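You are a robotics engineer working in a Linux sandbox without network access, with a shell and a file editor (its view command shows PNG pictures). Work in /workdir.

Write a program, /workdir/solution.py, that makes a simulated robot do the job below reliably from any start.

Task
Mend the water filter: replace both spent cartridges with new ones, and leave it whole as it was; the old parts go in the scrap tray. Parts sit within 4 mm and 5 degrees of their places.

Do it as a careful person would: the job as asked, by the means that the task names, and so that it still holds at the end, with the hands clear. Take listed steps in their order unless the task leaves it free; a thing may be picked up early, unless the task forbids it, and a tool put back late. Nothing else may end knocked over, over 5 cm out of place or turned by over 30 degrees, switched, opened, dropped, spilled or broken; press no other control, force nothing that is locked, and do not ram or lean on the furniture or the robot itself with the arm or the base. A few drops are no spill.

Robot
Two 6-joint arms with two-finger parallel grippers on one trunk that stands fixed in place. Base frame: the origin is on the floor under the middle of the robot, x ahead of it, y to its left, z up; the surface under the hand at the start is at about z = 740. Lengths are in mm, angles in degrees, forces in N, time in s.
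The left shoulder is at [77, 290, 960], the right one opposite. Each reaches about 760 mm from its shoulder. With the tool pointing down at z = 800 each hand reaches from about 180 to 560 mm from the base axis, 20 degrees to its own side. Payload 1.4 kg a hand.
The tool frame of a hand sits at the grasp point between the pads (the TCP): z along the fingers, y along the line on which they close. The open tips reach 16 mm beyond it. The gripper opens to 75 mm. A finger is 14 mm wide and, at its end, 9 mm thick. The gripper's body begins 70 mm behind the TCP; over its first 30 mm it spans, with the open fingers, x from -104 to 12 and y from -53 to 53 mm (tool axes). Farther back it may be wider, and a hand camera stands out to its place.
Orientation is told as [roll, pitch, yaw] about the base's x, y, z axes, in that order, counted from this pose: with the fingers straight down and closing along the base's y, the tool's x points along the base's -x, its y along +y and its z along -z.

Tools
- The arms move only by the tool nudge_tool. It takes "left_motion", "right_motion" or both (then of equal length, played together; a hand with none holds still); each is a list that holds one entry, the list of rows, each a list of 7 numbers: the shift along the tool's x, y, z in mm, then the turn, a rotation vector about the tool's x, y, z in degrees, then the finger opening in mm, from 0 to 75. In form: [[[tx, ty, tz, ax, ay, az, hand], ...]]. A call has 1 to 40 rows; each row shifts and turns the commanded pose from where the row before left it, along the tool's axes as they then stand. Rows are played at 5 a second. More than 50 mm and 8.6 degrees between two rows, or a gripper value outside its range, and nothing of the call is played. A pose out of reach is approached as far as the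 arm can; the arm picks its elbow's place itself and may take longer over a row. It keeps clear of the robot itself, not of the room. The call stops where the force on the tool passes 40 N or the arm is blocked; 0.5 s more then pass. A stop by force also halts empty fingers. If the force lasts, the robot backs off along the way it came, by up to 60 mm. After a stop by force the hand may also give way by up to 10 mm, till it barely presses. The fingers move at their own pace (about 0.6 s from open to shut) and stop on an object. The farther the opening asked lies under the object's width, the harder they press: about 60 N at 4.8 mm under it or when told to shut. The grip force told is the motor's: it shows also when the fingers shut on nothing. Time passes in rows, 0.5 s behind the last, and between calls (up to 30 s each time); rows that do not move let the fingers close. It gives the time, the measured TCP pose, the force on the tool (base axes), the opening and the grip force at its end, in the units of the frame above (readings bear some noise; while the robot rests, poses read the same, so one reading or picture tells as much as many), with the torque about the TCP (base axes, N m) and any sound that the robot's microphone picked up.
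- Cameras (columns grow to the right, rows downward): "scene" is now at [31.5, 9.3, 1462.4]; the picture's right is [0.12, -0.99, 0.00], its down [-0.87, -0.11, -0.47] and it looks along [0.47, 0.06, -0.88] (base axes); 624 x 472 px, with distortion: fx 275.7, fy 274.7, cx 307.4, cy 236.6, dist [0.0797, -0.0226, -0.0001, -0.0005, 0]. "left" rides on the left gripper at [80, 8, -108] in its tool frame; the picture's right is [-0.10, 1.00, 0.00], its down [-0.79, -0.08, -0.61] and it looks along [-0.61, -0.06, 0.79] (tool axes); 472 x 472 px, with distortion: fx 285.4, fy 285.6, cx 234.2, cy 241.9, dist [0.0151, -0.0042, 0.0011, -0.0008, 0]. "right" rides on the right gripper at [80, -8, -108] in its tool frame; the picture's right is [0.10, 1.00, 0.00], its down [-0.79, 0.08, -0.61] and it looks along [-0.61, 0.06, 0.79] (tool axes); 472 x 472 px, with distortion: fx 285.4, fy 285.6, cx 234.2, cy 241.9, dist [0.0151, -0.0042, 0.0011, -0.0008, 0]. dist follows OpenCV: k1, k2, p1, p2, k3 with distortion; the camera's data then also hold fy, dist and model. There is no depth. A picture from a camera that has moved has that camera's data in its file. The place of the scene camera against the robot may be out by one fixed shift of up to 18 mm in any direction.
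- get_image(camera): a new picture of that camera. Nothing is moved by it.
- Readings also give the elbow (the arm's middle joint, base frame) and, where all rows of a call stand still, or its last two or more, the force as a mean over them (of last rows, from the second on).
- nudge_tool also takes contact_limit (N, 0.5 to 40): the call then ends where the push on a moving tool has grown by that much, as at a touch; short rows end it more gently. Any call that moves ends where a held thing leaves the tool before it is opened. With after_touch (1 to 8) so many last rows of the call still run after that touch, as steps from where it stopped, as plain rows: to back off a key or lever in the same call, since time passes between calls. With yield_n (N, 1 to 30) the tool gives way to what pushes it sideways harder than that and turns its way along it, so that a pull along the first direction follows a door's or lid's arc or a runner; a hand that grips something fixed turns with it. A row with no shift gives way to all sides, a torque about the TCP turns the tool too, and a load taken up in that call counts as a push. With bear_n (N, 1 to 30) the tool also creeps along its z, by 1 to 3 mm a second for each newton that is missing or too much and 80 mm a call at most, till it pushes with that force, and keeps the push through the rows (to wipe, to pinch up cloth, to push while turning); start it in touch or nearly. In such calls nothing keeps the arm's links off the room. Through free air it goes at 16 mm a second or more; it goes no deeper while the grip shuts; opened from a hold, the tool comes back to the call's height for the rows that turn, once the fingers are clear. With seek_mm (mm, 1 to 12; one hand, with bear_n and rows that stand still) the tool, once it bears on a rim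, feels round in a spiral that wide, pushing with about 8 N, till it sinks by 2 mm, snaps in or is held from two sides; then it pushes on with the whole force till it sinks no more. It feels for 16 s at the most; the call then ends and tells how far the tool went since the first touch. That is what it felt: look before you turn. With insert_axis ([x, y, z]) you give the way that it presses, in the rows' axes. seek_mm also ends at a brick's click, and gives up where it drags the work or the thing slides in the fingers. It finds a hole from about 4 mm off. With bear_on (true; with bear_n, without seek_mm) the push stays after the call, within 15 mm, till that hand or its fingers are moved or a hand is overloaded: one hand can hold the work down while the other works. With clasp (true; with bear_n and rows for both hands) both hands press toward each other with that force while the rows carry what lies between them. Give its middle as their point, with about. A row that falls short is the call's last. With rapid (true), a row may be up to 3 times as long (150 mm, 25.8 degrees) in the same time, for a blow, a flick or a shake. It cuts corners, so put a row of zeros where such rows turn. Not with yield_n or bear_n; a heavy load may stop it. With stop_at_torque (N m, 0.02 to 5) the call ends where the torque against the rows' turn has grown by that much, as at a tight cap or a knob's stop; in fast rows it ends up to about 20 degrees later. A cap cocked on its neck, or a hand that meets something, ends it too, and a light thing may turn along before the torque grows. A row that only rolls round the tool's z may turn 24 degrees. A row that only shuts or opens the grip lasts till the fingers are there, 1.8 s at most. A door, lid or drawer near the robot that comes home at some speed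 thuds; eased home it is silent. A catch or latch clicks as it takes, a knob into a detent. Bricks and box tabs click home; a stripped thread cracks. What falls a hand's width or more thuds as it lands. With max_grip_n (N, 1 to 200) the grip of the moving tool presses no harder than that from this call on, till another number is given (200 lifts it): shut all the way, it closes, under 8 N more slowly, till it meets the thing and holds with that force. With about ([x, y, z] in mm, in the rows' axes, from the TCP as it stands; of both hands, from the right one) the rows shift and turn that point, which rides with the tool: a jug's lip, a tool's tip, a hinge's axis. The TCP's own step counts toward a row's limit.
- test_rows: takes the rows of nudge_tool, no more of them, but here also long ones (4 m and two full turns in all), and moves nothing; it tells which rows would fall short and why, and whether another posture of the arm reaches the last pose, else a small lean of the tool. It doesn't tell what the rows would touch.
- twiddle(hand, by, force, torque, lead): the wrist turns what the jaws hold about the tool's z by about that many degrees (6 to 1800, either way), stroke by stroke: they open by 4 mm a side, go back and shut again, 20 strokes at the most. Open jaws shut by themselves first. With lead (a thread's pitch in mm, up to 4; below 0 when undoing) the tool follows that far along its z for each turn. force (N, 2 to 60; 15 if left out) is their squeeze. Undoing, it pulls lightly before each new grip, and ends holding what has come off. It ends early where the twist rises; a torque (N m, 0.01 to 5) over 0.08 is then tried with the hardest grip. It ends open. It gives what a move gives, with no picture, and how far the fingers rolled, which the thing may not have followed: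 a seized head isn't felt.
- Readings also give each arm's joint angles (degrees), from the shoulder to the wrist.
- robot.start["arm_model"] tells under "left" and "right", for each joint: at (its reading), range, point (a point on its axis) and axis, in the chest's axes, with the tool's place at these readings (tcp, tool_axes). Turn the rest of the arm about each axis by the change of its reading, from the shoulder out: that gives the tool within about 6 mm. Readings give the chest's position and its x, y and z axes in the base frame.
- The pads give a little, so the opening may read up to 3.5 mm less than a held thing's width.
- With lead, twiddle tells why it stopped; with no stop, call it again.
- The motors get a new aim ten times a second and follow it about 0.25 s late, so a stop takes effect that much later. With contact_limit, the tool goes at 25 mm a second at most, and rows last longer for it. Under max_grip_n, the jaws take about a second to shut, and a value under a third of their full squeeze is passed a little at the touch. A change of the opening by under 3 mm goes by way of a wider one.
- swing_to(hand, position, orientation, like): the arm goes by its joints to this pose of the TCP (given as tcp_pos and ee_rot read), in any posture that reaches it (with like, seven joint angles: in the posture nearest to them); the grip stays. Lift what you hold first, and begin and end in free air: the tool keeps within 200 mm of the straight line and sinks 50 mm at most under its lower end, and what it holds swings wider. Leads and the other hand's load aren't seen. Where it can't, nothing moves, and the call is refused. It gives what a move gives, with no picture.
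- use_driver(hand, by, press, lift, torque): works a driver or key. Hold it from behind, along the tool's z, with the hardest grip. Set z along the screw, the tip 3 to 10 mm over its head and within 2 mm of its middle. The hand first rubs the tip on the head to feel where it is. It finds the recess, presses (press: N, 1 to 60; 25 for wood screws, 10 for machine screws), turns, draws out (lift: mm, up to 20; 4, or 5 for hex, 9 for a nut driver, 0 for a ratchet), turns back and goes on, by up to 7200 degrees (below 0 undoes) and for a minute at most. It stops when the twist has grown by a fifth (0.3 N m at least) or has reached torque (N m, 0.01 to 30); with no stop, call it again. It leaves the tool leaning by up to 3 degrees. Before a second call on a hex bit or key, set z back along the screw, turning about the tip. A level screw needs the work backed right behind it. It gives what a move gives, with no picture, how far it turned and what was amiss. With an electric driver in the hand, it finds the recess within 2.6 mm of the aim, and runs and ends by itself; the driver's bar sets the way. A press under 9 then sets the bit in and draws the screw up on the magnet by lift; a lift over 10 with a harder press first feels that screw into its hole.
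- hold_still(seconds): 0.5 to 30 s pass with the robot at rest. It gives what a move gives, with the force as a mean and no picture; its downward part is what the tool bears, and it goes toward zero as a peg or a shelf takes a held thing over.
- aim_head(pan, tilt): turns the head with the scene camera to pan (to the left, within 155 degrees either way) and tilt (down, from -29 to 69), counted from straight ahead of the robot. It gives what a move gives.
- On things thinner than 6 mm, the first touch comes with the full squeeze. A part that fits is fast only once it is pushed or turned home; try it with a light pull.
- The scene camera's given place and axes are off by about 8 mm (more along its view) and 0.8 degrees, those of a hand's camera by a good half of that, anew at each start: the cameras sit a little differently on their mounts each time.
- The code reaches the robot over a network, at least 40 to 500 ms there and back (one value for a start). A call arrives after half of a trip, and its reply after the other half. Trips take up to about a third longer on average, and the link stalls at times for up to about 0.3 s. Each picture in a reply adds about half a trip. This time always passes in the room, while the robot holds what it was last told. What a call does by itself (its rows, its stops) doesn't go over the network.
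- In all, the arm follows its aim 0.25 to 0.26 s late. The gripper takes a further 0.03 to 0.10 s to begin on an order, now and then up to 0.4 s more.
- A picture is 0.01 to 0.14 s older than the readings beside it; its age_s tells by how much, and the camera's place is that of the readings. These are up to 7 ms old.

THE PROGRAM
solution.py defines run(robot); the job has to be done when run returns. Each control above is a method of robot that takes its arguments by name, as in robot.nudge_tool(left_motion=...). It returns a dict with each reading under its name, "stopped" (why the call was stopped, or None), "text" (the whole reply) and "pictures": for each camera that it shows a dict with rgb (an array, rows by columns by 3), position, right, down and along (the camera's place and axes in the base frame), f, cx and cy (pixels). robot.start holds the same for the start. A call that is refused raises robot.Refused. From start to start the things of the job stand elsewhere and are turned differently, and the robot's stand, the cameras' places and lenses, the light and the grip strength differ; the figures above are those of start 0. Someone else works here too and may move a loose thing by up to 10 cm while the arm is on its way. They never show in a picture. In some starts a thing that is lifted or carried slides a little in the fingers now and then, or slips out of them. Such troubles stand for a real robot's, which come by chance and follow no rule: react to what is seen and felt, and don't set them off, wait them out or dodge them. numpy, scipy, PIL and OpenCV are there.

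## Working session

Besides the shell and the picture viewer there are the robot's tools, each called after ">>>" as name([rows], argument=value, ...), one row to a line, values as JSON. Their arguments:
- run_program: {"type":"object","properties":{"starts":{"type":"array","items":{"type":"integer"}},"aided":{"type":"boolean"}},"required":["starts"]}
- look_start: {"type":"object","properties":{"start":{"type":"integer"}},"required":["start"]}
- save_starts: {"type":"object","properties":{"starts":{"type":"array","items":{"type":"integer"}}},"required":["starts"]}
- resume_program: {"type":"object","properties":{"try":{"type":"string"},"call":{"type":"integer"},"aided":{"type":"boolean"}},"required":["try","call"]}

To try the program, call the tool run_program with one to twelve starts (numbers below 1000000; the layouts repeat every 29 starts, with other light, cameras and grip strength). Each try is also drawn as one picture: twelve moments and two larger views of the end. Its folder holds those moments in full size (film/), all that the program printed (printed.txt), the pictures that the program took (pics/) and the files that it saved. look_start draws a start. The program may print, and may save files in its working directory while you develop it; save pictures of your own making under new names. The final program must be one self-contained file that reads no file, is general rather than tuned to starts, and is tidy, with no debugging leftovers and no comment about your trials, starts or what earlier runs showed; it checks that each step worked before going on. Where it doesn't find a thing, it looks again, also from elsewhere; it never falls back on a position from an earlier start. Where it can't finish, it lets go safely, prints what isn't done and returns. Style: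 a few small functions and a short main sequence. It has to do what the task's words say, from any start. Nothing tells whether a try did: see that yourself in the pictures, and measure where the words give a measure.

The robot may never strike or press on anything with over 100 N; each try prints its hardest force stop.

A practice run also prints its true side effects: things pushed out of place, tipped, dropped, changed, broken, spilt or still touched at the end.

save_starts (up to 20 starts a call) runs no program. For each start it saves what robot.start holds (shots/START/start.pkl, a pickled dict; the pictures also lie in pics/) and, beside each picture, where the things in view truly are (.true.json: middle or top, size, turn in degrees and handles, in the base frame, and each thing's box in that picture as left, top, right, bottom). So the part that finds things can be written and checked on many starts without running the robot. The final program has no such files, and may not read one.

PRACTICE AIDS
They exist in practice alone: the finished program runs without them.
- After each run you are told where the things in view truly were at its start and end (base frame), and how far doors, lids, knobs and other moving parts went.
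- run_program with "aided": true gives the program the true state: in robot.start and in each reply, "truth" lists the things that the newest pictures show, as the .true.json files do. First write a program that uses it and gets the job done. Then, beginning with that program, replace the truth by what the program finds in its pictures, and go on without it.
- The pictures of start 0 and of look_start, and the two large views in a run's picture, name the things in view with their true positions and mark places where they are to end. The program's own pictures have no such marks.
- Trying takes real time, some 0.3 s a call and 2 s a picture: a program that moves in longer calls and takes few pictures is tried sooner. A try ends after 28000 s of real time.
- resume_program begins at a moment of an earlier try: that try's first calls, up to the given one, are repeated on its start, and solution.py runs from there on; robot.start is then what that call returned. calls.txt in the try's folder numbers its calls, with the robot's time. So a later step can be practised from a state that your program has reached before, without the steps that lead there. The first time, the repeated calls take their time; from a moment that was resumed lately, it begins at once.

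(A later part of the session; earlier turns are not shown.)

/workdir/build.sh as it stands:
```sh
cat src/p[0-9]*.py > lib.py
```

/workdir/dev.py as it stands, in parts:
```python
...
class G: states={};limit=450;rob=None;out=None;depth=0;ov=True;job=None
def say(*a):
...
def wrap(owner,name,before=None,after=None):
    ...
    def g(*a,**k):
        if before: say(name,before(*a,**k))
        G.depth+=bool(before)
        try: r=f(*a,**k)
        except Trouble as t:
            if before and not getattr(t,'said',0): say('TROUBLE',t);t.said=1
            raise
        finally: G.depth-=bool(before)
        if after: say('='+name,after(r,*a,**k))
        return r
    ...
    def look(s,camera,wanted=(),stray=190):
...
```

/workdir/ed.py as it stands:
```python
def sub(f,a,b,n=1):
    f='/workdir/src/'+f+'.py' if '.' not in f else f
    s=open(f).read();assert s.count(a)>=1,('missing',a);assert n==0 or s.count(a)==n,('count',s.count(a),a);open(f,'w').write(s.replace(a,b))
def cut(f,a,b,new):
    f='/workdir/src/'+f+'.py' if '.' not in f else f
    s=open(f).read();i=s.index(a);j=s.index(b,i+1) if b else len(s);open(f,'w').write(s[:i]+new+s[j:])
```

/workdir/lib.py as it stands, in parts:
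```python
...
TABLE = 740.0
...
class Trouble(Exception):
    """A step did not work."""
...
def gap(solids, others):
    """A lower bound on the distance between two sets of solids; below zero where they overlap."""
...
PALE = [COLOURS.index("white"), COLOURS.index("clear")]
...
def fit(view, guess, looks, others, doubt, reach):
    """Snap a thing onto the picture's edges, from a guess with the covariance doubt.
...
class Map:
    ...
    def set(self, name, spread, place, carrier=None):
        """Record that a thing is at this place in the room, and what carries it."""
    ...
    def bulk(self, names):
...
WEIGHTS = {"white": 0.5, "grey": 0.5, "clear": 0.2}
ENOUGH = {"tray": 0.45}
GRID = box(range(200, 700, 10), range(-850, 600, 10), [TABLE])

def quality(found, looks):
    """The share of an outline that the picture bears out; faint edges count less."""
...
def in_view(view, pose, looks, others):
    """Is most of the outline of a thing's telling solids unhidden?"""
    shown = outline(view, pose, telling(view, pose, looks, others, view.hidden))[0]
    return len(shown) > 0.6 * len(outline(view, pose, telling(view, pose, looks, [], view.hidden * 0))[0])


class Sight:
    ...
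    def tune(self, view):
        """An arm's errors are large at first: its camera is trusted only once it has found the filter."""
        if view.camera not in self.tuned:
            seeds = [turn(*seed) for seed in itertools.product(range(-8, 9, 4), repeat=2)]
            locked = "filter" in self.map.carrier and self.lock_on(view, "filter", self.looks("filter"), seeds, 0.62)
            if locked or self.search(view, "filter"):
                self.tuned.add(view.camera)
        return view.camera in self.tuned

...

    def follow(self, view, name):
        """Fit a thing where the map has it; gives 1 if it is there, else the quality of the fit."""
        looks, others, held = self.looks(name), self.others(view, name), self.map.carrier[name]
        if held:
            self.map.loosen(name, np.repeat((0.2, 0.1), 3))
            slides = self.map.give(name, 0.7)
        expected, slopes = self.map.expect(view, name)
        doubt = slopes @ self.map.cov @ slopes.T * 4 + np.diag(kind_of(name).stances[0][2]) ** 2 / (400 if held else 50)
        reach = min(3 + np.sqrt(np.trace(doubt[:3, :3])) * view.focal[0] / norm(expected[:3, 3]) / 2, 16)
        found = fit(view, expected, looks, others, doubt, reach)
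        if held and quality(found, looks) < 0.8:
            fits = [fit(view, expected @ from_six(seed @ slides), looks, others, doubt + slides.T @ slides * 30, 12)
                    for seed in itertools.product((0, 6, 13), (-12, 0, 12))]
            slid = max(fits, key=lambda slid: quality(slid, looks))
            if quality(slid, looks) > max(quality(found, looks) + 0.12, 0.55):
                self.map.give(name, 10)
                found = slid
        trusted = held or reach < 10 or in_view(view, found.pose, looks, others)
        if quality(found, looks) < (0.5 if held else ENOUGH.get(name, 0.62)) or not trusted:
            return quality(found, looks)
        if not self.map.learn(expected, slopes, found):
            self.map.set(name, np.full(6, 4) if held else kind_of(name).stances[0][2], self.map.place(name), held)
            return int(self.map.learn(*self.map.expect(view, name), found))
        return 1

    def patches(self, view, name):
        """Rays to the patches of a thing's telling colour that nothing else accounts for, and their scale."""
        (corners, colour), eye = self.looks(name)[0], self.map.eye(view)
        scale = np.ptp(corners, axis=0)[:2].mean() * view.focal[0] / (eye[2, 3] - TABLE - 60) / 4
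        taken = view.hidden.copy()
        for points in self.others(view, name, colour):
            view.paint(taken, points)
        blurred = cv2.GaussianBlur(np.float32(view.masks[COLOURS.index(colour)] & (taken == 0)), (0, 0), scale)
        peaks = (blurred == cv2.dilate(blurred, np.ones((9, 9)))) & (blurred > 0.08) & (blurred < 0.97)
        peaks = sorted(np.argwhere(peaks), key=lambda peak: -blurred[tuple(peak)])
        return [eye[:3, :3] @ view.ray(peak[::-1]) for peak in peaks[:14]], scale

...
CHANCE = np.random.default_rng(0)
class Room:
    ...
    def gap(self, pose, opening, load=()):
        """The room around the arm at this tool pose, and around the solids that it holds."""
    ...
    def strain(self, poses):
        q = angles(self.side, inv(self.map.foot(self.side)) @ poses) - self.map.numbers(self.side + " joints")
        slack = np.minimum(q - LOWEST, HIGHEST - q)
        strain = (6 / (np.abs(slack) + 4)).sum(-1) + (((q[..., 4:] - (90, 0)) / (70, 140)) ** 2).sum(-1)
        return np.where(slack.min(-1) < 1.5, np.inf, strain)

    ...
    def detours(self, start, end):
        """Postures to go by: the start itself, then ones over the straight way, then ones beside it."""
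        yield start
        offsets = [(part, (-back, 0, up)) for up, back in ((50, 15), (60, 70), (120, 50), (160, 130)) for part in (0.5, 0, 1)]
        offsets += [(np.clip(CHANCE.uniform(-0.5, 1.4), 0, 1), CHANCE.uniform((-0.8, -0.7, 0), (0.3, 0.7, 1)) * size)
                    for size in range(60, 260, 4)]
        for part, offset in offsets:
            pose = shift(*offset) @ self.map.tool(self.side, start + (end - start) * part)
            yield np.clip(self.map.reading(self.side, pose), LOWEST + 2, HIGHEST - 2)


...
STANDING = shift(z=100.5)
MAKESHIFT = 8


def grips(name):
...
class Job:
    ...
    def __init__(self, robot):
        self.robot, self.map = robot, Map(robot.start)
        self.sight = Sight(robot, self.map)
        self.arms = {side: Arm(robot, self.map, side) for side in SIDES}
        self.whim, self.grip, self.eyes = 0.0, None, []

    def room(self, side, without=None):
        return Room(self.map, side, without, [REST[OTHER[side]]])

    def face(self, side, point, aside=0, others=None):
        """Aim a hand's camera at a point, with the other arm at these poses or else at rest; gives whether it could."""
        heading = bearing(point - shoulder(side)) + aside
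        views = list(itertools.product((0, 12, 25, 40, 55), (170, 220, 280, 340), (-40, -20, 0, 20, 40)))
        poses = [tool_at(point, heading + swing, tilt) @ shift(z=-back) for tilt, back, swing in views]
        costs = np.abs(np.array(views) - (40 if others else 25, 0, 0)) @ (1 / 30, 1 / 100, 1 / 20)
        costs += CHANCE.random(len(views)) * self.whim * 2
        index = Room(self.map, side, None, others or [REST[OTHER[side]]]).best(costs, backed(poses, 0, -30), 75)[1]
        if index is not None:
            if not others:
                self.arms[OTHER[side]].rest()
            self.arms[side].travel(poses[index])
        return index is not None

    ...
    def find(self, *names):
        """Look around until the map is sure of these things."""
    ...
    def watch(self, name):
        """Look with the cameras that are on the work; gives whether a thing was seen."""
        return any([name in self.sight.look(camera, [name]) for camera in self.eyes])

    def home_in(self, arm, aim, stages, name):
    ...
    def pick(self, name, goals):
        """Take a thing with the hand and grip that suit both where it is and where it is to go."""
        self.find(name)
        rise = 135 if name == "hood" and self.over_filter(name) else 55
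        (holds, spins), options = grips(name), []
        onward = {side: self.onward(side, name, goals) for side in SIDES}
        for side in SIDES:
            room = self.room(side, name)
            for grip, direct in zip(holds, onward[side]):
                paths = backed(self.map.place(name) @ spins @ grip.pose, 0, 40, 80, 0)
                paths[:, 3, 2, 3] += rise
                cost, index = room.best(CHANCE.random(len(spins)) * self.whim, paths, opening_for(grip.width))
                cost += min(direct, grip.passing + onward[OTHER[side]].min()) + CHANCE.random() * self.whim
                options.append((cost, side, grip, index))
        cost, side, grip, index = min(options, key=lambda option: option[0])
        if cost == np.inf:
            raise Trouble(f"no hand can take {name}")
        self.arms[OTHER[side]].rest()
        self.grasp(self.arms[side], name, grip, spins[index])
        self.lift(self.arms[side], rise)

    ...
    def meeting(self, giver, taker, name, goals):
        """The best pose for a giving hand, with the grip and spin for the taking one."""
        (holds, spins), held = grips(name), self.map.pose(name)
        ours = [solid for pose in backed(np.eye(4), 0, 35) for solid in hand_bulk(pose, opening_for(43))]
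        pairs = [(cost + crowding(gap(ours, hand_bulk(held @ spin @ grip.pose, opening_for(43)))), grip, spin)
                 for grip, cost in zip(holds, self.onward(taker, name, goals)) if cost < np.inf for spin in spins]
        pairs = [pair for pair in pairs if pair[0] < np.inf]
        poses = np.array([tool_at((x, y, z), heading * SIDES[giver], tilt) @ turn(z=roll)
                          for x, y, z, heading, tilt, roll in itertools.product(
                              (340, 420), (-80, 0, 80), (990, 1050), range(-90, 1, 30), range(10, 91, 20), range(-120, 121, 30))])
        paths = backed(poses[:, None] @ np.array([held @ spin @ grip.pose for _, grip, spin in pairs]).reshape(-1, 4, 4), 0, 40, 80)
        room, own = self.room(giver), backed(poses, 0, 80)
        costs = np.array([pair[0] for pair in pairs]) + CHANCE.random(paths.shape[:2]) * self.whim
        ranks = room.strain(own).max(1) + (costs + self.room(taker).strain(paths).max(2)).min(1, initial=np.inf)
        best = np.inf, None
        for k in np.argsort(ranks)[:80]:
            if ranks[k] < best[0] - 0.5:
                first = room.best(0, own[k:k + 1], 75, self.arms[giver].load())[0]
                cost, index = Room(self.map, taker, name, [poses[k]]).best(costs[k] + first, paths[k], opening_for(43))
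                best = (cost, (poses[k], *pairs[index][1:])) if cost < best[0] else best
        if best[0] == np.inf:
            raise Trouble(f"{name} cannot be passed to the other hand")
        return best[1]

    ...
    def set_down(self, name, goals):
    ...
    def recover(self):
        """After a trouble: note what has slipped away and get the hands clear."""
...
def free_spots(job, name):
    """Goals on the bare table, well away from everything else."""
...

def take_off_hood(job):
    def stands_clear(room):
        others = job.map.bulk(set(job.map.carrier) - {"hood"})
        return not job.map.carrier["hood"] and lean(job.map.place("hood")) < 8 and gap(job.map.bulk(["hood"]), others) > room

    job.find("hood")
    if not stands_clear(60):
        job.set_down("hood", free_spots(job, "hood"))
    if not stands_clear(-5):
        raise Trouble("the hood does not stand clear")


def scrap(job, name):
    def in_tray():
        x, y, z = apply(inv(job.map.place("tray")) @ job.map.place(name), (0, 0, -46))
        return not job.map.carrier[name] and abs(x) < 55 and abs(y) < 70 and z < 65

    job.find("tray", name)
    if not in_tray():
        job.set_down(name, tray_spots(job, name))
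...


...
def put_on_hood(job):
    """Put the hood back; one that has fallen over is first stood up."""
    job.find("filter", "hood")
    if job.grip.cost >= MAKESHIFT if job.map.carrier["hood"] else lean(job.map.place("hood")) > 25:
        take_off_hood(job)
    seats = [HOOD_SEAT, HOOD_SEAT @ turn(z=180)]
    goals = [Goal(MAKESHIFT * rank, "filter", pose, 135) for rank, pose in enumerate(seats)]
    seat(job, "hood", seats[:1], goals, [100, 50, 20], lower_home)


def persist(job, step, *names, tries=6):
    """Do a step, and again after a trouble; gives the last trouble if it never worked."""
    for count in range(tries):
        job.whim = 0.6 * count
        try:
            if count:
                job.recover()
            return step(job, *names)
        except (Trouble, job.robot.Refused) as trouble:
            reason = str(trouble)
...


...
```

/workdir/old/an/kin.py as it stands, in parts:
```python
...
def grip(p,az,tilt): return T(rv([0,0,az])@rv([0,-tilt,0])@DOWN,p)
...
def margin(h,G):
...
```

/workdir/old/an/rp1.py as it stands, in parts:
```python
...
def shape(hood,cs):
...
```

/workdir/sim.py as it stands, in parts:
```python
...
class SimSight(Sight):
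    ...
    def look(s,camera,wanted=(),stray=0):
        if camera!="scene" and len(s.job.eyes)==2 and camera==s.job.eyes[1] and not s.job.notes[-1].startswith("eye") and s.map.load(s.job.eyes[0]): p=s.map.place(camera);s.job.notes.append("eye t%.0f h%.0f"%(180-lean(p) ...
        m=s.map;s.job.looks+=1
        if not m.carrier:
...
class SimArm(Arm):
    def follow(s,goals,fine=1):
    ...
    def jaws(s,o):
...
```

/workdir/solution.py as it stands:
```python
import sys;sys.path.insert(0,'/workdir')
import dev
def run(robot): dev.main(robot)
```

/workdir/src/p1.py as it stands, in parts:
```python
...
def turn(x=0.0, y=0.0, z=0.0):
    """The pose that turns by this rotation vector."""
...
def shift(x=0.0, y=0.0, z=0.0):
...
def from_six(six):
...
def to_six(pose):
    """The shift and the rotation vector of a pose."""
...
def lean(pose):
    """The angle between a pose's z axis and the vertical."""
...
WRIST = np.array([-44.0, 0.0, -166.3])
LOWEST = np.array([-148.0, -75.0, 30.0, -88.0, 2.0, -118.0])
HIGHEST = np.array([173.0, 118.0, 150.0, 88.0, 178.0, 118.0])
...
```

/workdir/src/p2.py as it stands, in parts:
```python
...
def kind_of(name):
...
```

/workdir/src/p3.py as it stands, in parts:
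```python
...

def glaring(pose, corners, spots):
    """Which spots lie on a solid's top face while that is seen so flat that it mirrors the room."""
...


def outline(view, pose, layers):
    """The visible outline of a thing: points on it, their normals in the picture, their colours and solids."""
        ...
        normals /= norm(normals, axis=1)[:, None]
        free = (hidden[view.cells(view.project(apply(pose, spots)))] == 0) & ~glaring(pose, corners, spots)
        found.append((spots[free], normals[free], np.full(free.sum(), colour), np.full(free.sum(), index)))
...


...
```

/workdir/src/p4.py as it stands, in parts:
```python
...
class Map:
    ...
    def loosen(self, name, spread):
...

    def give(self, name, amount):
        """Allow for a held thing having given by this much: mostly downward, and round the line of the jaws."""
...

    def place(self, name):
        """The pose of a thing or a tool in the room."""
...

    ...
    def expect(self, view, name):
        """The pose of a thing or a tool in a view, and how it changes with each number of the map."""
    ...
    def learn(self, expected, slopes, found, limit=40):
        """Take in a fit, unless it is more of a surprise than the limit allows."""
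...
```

```bash
cd /workdir && cp -r src old/src_021 && cat > e.py <<'E'
from ed import *
cut('p3','def glaring(pose','def outline(view','''def blurred(pose, corners, colour, spots):
    """Which spots lie in the shadow under a dark solid, or on a top face seen so flat that it mirrors the room."""
    top, eye = corners[:, 2].max(), -pose[:3, 3] @ pose[:3, :3]
    flat = -0.05 < (eye[2] - top) / norm(eye - corners[0]) < 0.28
    return flat & (spots[:, 2] > top - 0.1) | (colour not in PALE) & (spots[:, 2] == 0)


'''.replace('blurred','unclear'))
sub('p3','~glaring(pose, corners, spots)','~unclear(pose, corners, colour, spots)')
sub('p5','ENOUGH = {"tray": 0.45}\n','ENOUGH = 0.62\n')
sub('p5','ENOUGH.get(name, 0.62)','ENOUGH',0)
sub('p5','seeds, 0.62)','seeds, ENOUGH)')
sub('p5','len(shown) > 0.6 * len(','len(shown) > 4 + 0.55 * len(')
sub('p5','(eye[2, 3] - TABLE - 60) / 4','max(eye[2, 3] - TABLE - 60, 100) / 4')
cut('p5','    def follow(self, view, name):','    def patches(','''    def follow(self, view, name):
        """Fit a thing where the map has it; gives 1 if it is there, else the quality of the fit."""
        looks, others, held = self.looks(name), self.others(view, name), self.map.carrier[name]
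        if held:
            self.map.give(name, 0.7)
        expected, slopes = self.map.expect(view, name)
        doubt = slopes @ self.map.cov @ slopes.T * 4 + np.diag(kind_of(name).stances[0][2]) ** 2 / (400 if held else 50)
        reach = min(3 + np.sqrt(np.trace(doubt[:3, :3])) * view.focal[0] / norm(expected[:3, 3]) / 2, 16)
        found = fit(view, expected, looks, others, doubt, reach)
        if held == view.camera and quality(found, looks) < 0.8:
            slides = self.map.slides(name)
            fits = [fit(view, expected @ from_six(seed @ slides), looks, others, doubt + slides.T @ slides * 30, 12)
                    for seed in itertools.product((0, 6, 13), (-12, 0, 12))]
            slid = max(fits, key=lambda slid: quality(slid, looks))
            if quality(slid, looks) > max(quality(found, looks) + 0.12, 0.55):
                self.map.give(name, 10)
                found = slid
        trusted = held or reach < 10 or in_view(view, found.pose, looks, others)
        if quality(found, looks) < (0.5 if held else ENOUGH) or not trusted:
            return quality(found, looks)
        if self.map.learn(expected, slopes, found):
            return 1
        if held in (None, view.camera):
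            self.map.set(name, np.full(6, 4) if held else kind_of(name).stances[0][2], self.map.place(name), held)
        return int(self.map.learn(*self.map.expect(view, name), found))

''')
cut('p4','    def give(self, name, amount):','    def place(','''    def slides(self, name):
        """The two steps by which a held thing gives most easily: downward, and round the line of the jaws."""
        pose, down = self.pose(name), -self.place(self.carrier[name])[2, :3] * (1, 0, 1)
        return np.array([to_six(inv(pose) @ motion @ pose) for motion in (shift(*down), turn(y=1))])

    def give(self, name, amount):
        """Allow for a held thing having given by this much."""
        slides, slot = self.slides(name), self.slot[name]
        self.cov[np.ix_(slot, slot)] += slides.T @ slides * amount ** 2
        self.loosen(name, np.hypot(0.17 * amount, np.repeat((0.2, 0.1), 3)))

''')
sub('p1','LOWEST = np.array([-148.0, -75.0, 30.0,','LOWEST = np.array([-148.0, -75.0, 24.0,')
sub('p6','strain = (6 / (np.abs(slack) + 4)).sum(-1)','strain = (6 / (np.abs(slack) + 4) + np.clip(15 - slack, 0, 15) ** 2 / 40).sum(-1)')
sub('p6','((50, 15), (60, 70), (120, 50), (160, 130))','((50, 15), (25, 90), (60, 70), (120, 50), (160, 130))')
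sub('p8','MAKESHIFT = 8\n','MAKESHIFT = 8\nHOOD_RISE = 126\n')
sub('p8','rise = 135 if','rise = HOOD_RISE if')
sub('p9','"filter", pose, 135)','"filter", pose, HOOD_RISE)')
sub('p9','''    """Put the hood back; one that has fallen over is first stood up."""
    job.find("filter", "hood")
    if job.grip.cost >= MAKESHIFT if job.map.carrier["hood"] else lean(job.map.place("hood")) > 25:
        take_off_hood(job)
''','''    """Put the hood back. It is first stood on the table if it has fallen over, or after repeated troubles."""
    job.find("filter", "hood")
    if job.troubles > 1 if job.map.carrier["hood"] else lean(job.map.place("hood")) > 25:
        take_off_hood(job)
''')
sub('p8','self.whim, self.grip, self.eyes = 0.0, None, []','self.troubles, self.grip, self.eyes = 0, None, []')
sub('p8','''    def room(self, side''','''    def whim(self, *shape):
        """Costs by chance, so that a step is tried in another way after each trouble."""
        return CHANCE.random(shape) * 0.6 * self.troubles

    def room(self, side''')
sub('p8','''        costs += CHANCE.random(len(views)) * self.whim * 2
''','''        costs += 2 * self.whim(len(views))
''')
sub('p8','CHANCE.random(len(spins)) * self.whim','self.whim(len(spins))')
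sub('p8','CHANCE.random() * self.whim','self.whim()')
sub('p8','CHANCE.random(paths.shape[:2]) * self.whim','self.whim(*paths.shape[:2])')
sub('p8','''        return any([name in self.sight.look(camera, [name]) for camera in self.eyes])
''','''        seen = {name} & {thing for camera in self.eyes for thing in self.sight.look(camera, [name])}
        self.sight.doubted -= seen
        return bool(seen)
''')
sub('p9','''    for count in range(tries):
        job.whim = 0.6 * count
        try:
            if count:
                job.recover()
            return step(job, *names)
        except (Trouble, job.robot.Refused) as trouble:''','''    for count in range(tries):
        job.troubles = count
        try:
            if count:
                job.recover()
            return step(job, *names)
        except (Trouble, job.robot.Refused, ValueError, cv2.error) as trouble:''')
sub('dev.py',"""        except Trouble as t:
            if before and not getattr(t,'said',0): say('TROUBLE',t);t.said=1""","""        except (Trouble,ValueError,cv2.error) as t:
            if before and not getattr(t,'said',0):
                say('TROUBLE',t if isinstance(t,Trouble) else 'CRASH '+repr(t));t.said=1
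                if not isinstance(t,Trouble): traceback.print_exc()""")
E
python3 e.py; sh build.sh; export OMP_NUM_THREADS=1; python3 sim.py 8 22 23 26 9 13 0 1 2 3 4 5 6 7 10 > /tmp/a 2>&1 & python3 sim.py 11 12 14 15 16 17 18 19 20 21 24 25 27 28 > /tmp/b 2>&1; wait; cat /tmp/a /tmp/b | sed -E 's/ eye t[0-9]+ h-?[0-9]+/ E/g; s/ h-?[0-9]+//g; s/ l[0-9]+\|/|/g; s/\([-0-9,]+\)//g' | cut -c1-250
```

```text
   FAIL survey () a hand's camera does not find the filter
8 1s rows 127 looks 5 
   FAIL survey () a hand's camera does not find the filter
22 2s rows 125 looks 5 
   FAIL survey () a hand's camera does not find the filter
23 1s rows 122 looks 5 
   FAIL survey () a hand's camera does not find the filter
26 1s rows 132 looks 5 
   FAIL survey () a hand's camera does not find the filter
9 1s rows 131 looks 5 
   FAIL survey () a hand's camera does not find the filter
13 2s rows 134 looks 5 
   FAIL survey () a hand's camera does not find the filter
0 1s rows 137 looks 5 
   FAIL survey () a hand's camera does not find the filter
1 1s rows 130 looks 5 
   FAIL survey () a hand's camera does not find the filter
2 1s rows 131 looks 5 
   FAIL survey () a hand's camera does not find the filter
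3 1s rows 122 looks 5 
   FAIL survey () a hand's camera does not find the filter
4 1s rows 124 looks 5 
   FAIL survey () a hand's camera does not find the filter
5 1s rows 125 looks 5 
   FAIL survey () a hand's camera does not find the filter
6 2s rows 130 looks 5 
   FAIL survey () a hand's camera does not find the filter
7 2s rows 134 looks 5 
   FAIL survey () a hand's camera does not find the filter
10 2s rows 135 looks 5 
   FAIL survey () a hand's camera does not find the filter
11 1s rows 110 looks 5 
   FAIL survey () a hand's camera does not find the filter
12 1s rows 132 looks 5 
   FAIL survey () a hand's camera does not find the filter
14 1s rows 137 looks 5 
   FAIL survey () a hand's camera does not find the filter
15 1s rows 135 looks 5 
   FAIL survey () a hand's camera does not find the filter
16 1s rows 134 looks 5 
   FAIL survey () a hand's camera does not find the filter
17 1s rows 118 looks 5 
   FAIL survey () a hand's camera does not find the filter
18 1s rows 137 looks 5 
   FAIL survey () a hand's camera does not find the filter
19 1s rows 130 looks 5 
   FAIL survey () a hand's camera does not find the filter
20 1s rows 138 looks 5 
   FAIL survey () a hand's camera does not find the filter
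21 2s rows 136 looks 5 
   FAIL survey () a hand's camera does not find the filter
24 1s rows 124 looks 5 
   FAIL survey () a hand's camera does not find the filter
25 2s rows 139 looks 5 
   FAIL survey () a hand's camera does not find the filter
27 2s rows 138 looks 5 
   FAIL survey () a hand's camera does not find the filter
28 2s rows 124 looks 5 
```

```bash
cd /workdir && python3 - <<'E'
from ed import *
sub('sim.py',"m=s.map;s.job.looks+=1","m=s.map;s.job.looks+=1;s.tuned|=set(SIDES)")
E
cat > sim.sh <<'E'
export OMP_NUM_THREADS=1; python3 sim.py 8 22 23 26 9 13 0 1 2 3 4 5 6 7 10 > /tmp/a 2>&1 & python3 sim.py 11 12 14 15 16 17 18 19 20 21 24 25 27 28 > /tmp/b 2>&1; wait; cat /tmp/a /tmp/b | sed -E 's/ eye t[0-9]+ h-?[0-9]+/ E/g; s/ h-?[0-9]+//g; s/ l[0-9]+\|/|/g; s/\([-0-9,]+\)//g; s/rows //; s/looks [0-9]+ //; s/ -> t/>/g; s/ t/ /g' | cut -c1-250
E
sh sim.sh
```

```text
8 35s 1095 ho:rw59 60>60| sp:r 25 E>25| sp:r 35 E>15| fr:l 35 E>35| fr:l 35 E>35| ho:rw59 60 E>60|
22 17s 1058 ho:rw59 60>60| sp:r 70 E>20| sp:r 55 E>5| fr:lLOW 17 E>65| fr:l 35 E>35| ho:rw59 60 E>60|
23 18s 1057 ho:rw59 50>50| sp:r 25 E>25| sp:r 35 E>15| fr:l 35 E>35| fr:lLOW 21 E>65| ho:rw59 50 E>50|
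26 17s 1087 ho:rw59 40>40| sp:r 25 E>25| sp:r 35 E>15| fr:l 35 E>35| fr:l 45 E>45| ho:rw59 40 E>40|
9 17s 1077 ho:rw59 40>40| sp:r 15 E>35| sp:r 35 E>15| fr:l 35 E>35| fr:l 35 E>35| ho:rw59 40 E>40|
13 20s 1099 ho:rw59 30>30| sp:r 15 E>35| sp:r 35 E>15| fr:l 35 E>35| fr:l 35 E>35| ho:rw59 30 E>30|
0 28s 1193 ho:rw59 40>40| sp:r 15 E>35| sp:r 35 E>15| fr:r 35 E>35| fr:lLOW 20 fr:r 79 E>15| ho:rw59 40 E>40|
1 24s 1142 ho:rw59 60>60| sp:r 25 E>25| sp:r 35 E>15| fr:l 35 E>35| fr:lLOW 35 fr:r 71 E>55| ho:rw59 60 E>60|
2 25s 1154 ho:rw59 30>30| sp:r 15 E>35| sp:r 35 E>15| fr:l 35 E>35| fr:lLOW 4 fr:r 67 E>25| ho:rw59 30 E>30|
3 26s 1154 ho:rw59 30>30| sp:r 55 E>5| sp:r 55 E>5| fr:l 35 E>35| fr:lLOW 36 fr:r 62 E>35| ho:rw59 30 E>30|
4 19s 1070 ho:rw59 60>60| sp:r 70 E>20| sp:r 55 E>5| fr:l 35 E>35| fr:l 35 E>35| ho:rw59 60 E>60|
5 25s 1081 ho:rw59 20>20| sp:r 15 E>35| sp:r 35 E>15| fr:l 35 E>35| fr:l 35 E>35| ho:rw59 20 E>20|
6 16s 1049 ho:rw59 40>40| sp:r 25 E>25| sp:r 35 E>15| fr:l 35 E>35| fr:l 35 E>35| ho:rw59 40 E>40|
7 19s 1053 ho:rw59 40>40| sp:r 15 E>35| sp:r 35 E>15| fr:l 35 E>35| fr:l 35 E>35| ho:rw59 40 E>40|
10 19s 1099 ho:rw59 30>30| sp:r 35 E>15| sp:r 45 E>5| fr:l 25 E>25| fr:r 35 E>35| ho:rw59 30 E>30|
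11 18s 1062 ho:rw59 30>30| sp:r 70 E>20| sp:r 45 E>5| fr:l 35 E>35| fr:r 35 E>35| ho:rw59 30 E>30|
12 17s 1065 ho:rw59 50>50| sp:r 25 E>25| sp:r 35 E>15| fr:l 35 E>35| fr:l 45 E>45| ho:rw59 50 E>50|
14 16s 1069 ho:rw59 20>20| sp:r 35 E>15| sp:r 35 E>15| fr:l 35 E>35| fr:l 25 E>25| ho:rw59 20 E>20|
15 16s 1072 ho:rw59 30>30| sp:r 35 E>15| sp:r 35 E>15| fr:l 35 E>35| fr:l 35 E>35| ho:rw59 30 E>30|
16 19s 1074 ho:rw59 40>40| sp:r 15 E>35| sp:r 35 E>15| fr:l 35 E>35| fr:l 35 E>35| ho:rw59 40 E>40|
17 18s 1079 ho:rw59 30>30| sp:r 35 E>15| sp:r 55 E>5| fr:r 35 E>35| fr:l 35 E>35| ho:rw59 30 E>30|
18 25s 1146 ho:rw59 30>30| sp:r 15 E>35| sp:r 25 E>37| fr:lLOW 4 fr:r 51 E>15| fr:l 35 E>35| ho:rw59 30 E>30|
19 17s 1063 ho:rw13 40>40| sp:r 15 E>35| sp:r 35 E>15| fr:l 35 E>35| fr:l 35 E>35| ho:rw13 40 E>40|
20 27s 1135 ho:rw59 30>30| sp:r 15 E>35| sp:r 45 E>17| fr:lLOW 29 E>65| fr:l 35 E>35| ho:rw59 30 E>30|
21 27s 1166 ho:rw59 30>30| sp:r 35 E>15| sp:r 35 E>15| fr:lLOW 16 fr:r 67 E>25| fr:l 35 E>35| ho:rw59 30 E>30|
24 19s 1056 ho:rw59 30>30| sp:r 15 E>35| sp:r 35 E>15| fr:l 35 E>35| fr:l 35 E>35| ho:rw59 30 E>30|
25 19s 1113 ho:rw59 40>40| sp:r 15 E>35| sp:r 45 E>5| fr:l 35 E>35| fr:l 35 E>35| ho:rw59 40 E>40|
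27 20s 1108 ho:rw59 30>30| sp:r 15 E>35| sp:r 15 E>47| fr:l 35 E>35| fr:r 35 E>35| ho:rw59 30 E>30|
28 15s 1058 ho:rw59 30>30| sp:r 25 E>25| sp:r 35 E>15| fr:l 35 E>35| fr:l 35 E>35| ho:rw59 30 E>30|
```

```bash
cd /workdir && cat > e.py <<'E'
from ed import *
cut('p9','def take_off_hood(job):','def scrap','''def park_hood(job):
    job.set_down("hood", free_spots(job, "hood"))
    if lean(job.map.place("hood")) > 8:
        raise Trouble("the hood does not stand upright")


def take_off_hood(job):
    job.find("hood")
    room = gap(job.map.bulk(["hood"]), job.map.bulk(set(job.map.carrier) - {"hood"}))
    if job.map.carrier["hood"] or room < 60:
        park_hood(job)


''')
sub('p9','''    if job.troubles > 1 if job.map.carrier["hood"] else lean(job.map.place("hood")) > 25:
        take_off_hood(job)
''','''    if job.troubles in (2, 4) or lean(job.map.place("hood")) > 25:
        park_hood(job)
''')
E
python3 e.py; sh build.sh; cp lib.py solution.py
```

```text
(no output)
```

>>> run_program(starts=[66,81])

```text
start 66: the program ran to its end; ended at 508 s after 256 calls; force stops 0; side effects: none; picture: runs/022_start66/film.png
truly, at the start (base frame, mm): water filter middle [443.0, 86.0, 828.0], turned -97.0 degrees; filter hood middle [450.0, 106.0, 839.0], turned -97.0 degrees; fresh cartridge middle [431.0, 300.0, 794.0], turned -91.0 degrees; fresh cartridge middle [543.0, -17.0, 794.0], turned 180.0 degrees; spent cartridge middle [454.0, 143.0, 825.0], turned -97.0 degrees; spent cartridge middle [445.0, 70.0, 825.0], turned -97.0 degrees; filter scrap top [485.0, -140.0, 744.0], turned -90.0 degrees; cartridge holder middle [520.0, 300.0, 751.0], turned -90.0 degrees; scrap tray middle [485.0, -140.0, 755.0], turned -90.0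 degrees; filter leaflet middle [697.0, 47.0, 873.0], turned -88.0 degrees
truly, at the end (base frame, mm): water filter middle [443.0, 86.0, 828.0], turned -97.0 degrees; filter hood middle [449.0, 107.0, 839.0], turned -97.0 degrees; fresh cartridge middle [454.0, 142.0, 825.0], turned -127.0 degrees; fresh cartridge middle [445.0, 69.0, 825.0], turned -172.0 degrees; spent cartridge middle [530.0, -140.0, 766.0], turned -180.0 degrees; spent cartridge middle [432.0, -126.0, 766.0], turned 179.0 degrees; filter scrap top [485.0, -139.0, 744.0], turned -90.0 degrees; cartridge holder middle [520.0, 300.0, 751.0], turned -90.0 degrees

start 81: the program ran to its end; ended at 597 s after 270 calls; force stops 0; side effects: none; picture: runs/022_start81/film.png
truly, at the start (base frame, mm): water filter middle [435.0, 64.0, 828.0], turned -91.0 degrees; filter hood middle [440.0, 86.0, 839.0], turned -91.0 degrees; fresh cartridge middle [551.0, 65.0, 794.0], turned -19.0 degrees; fresh cartridge middle [603.0, 234.0, 783.0], turned -70.0 degrees; spent cartridge middle [441.0, 123.0, 825.0], turned -91.0 degrees; spent cartridge middle [440.0, 49.0, 825.0], turned -91.0 degrees; filter scrap top [485.0, -140.0, 744.0], turned -90.0 degrees; scrap tray middle [485.0, -140.0, 755.0], turned -90.0 degrees; cartridge holder middle [520.0, 300.0, 751.0], turned -90.0 degrees
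truly, at the end (base frame, mm): water filter middle [435.0, 64.0, 828.0], turned -91.0 degrees; filter hood middle [441.0, 85.0, 839.0], turned -92.0 degrees; fresh cartridge middle [442.0, 121.0, 825.0], turned 27.0 degrees; fresh cartridge middle [439.0, 47.0, 825.0], turned -140.0 degrees; spent cartridge middle [543.0, -131.0, 766.0], turned -180.0 degrees; spent cartridge middle [440.0, -130.0, 766.0], turned -180.0 degrees; filter scrap top [485.0, -140.0, 744.0], turned -90.0 degrees; cartridge holder middle [520.0, 300.0, 751.0], turned -90.0 degrees
```

```bash
cd /workdir; ls; wc -l lib.py solution.py src/*; cmp lib.py solution.py && echo same; ls runs | tail -20
```

```text
__pycache__
b.sh
ba2.pkl
bench.py
build.sh
dev.py
dev_solution.py
e.py
ed.py
hb.py
hb.sh
lay.py
lib.py
mont.py
off.py
old
pics
q.py
r1.py
r2.py
r3.py
runs
s1.py
s2.py
s3.py
shots
show_truth.py
shp.py
sim.py
sim.sh
sim2.py
solution.py
src
start0
sv.py
t1.py
t3.py
tr.sh
v
  1434 lib.py
  1434 solution.py
   135 src/p1.py
   116 src/p2.py
   160 src/p3.py
   141 src/p4.py
   206 src/p5.py
    93 src/p6.py
   113 src/p7.py
   287 src/p8.py
   183 src/p9.py
  4302 total
same
020_start46
020_start48
020_start49
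020_start50
020_start53
020_start54
021_start30
021_start31
021_start32
021_start36
021_start37
021_start45
021_start47
021_start51
021_start52
021_start55
021_start56
021_start57
022_start66
022_start81
```

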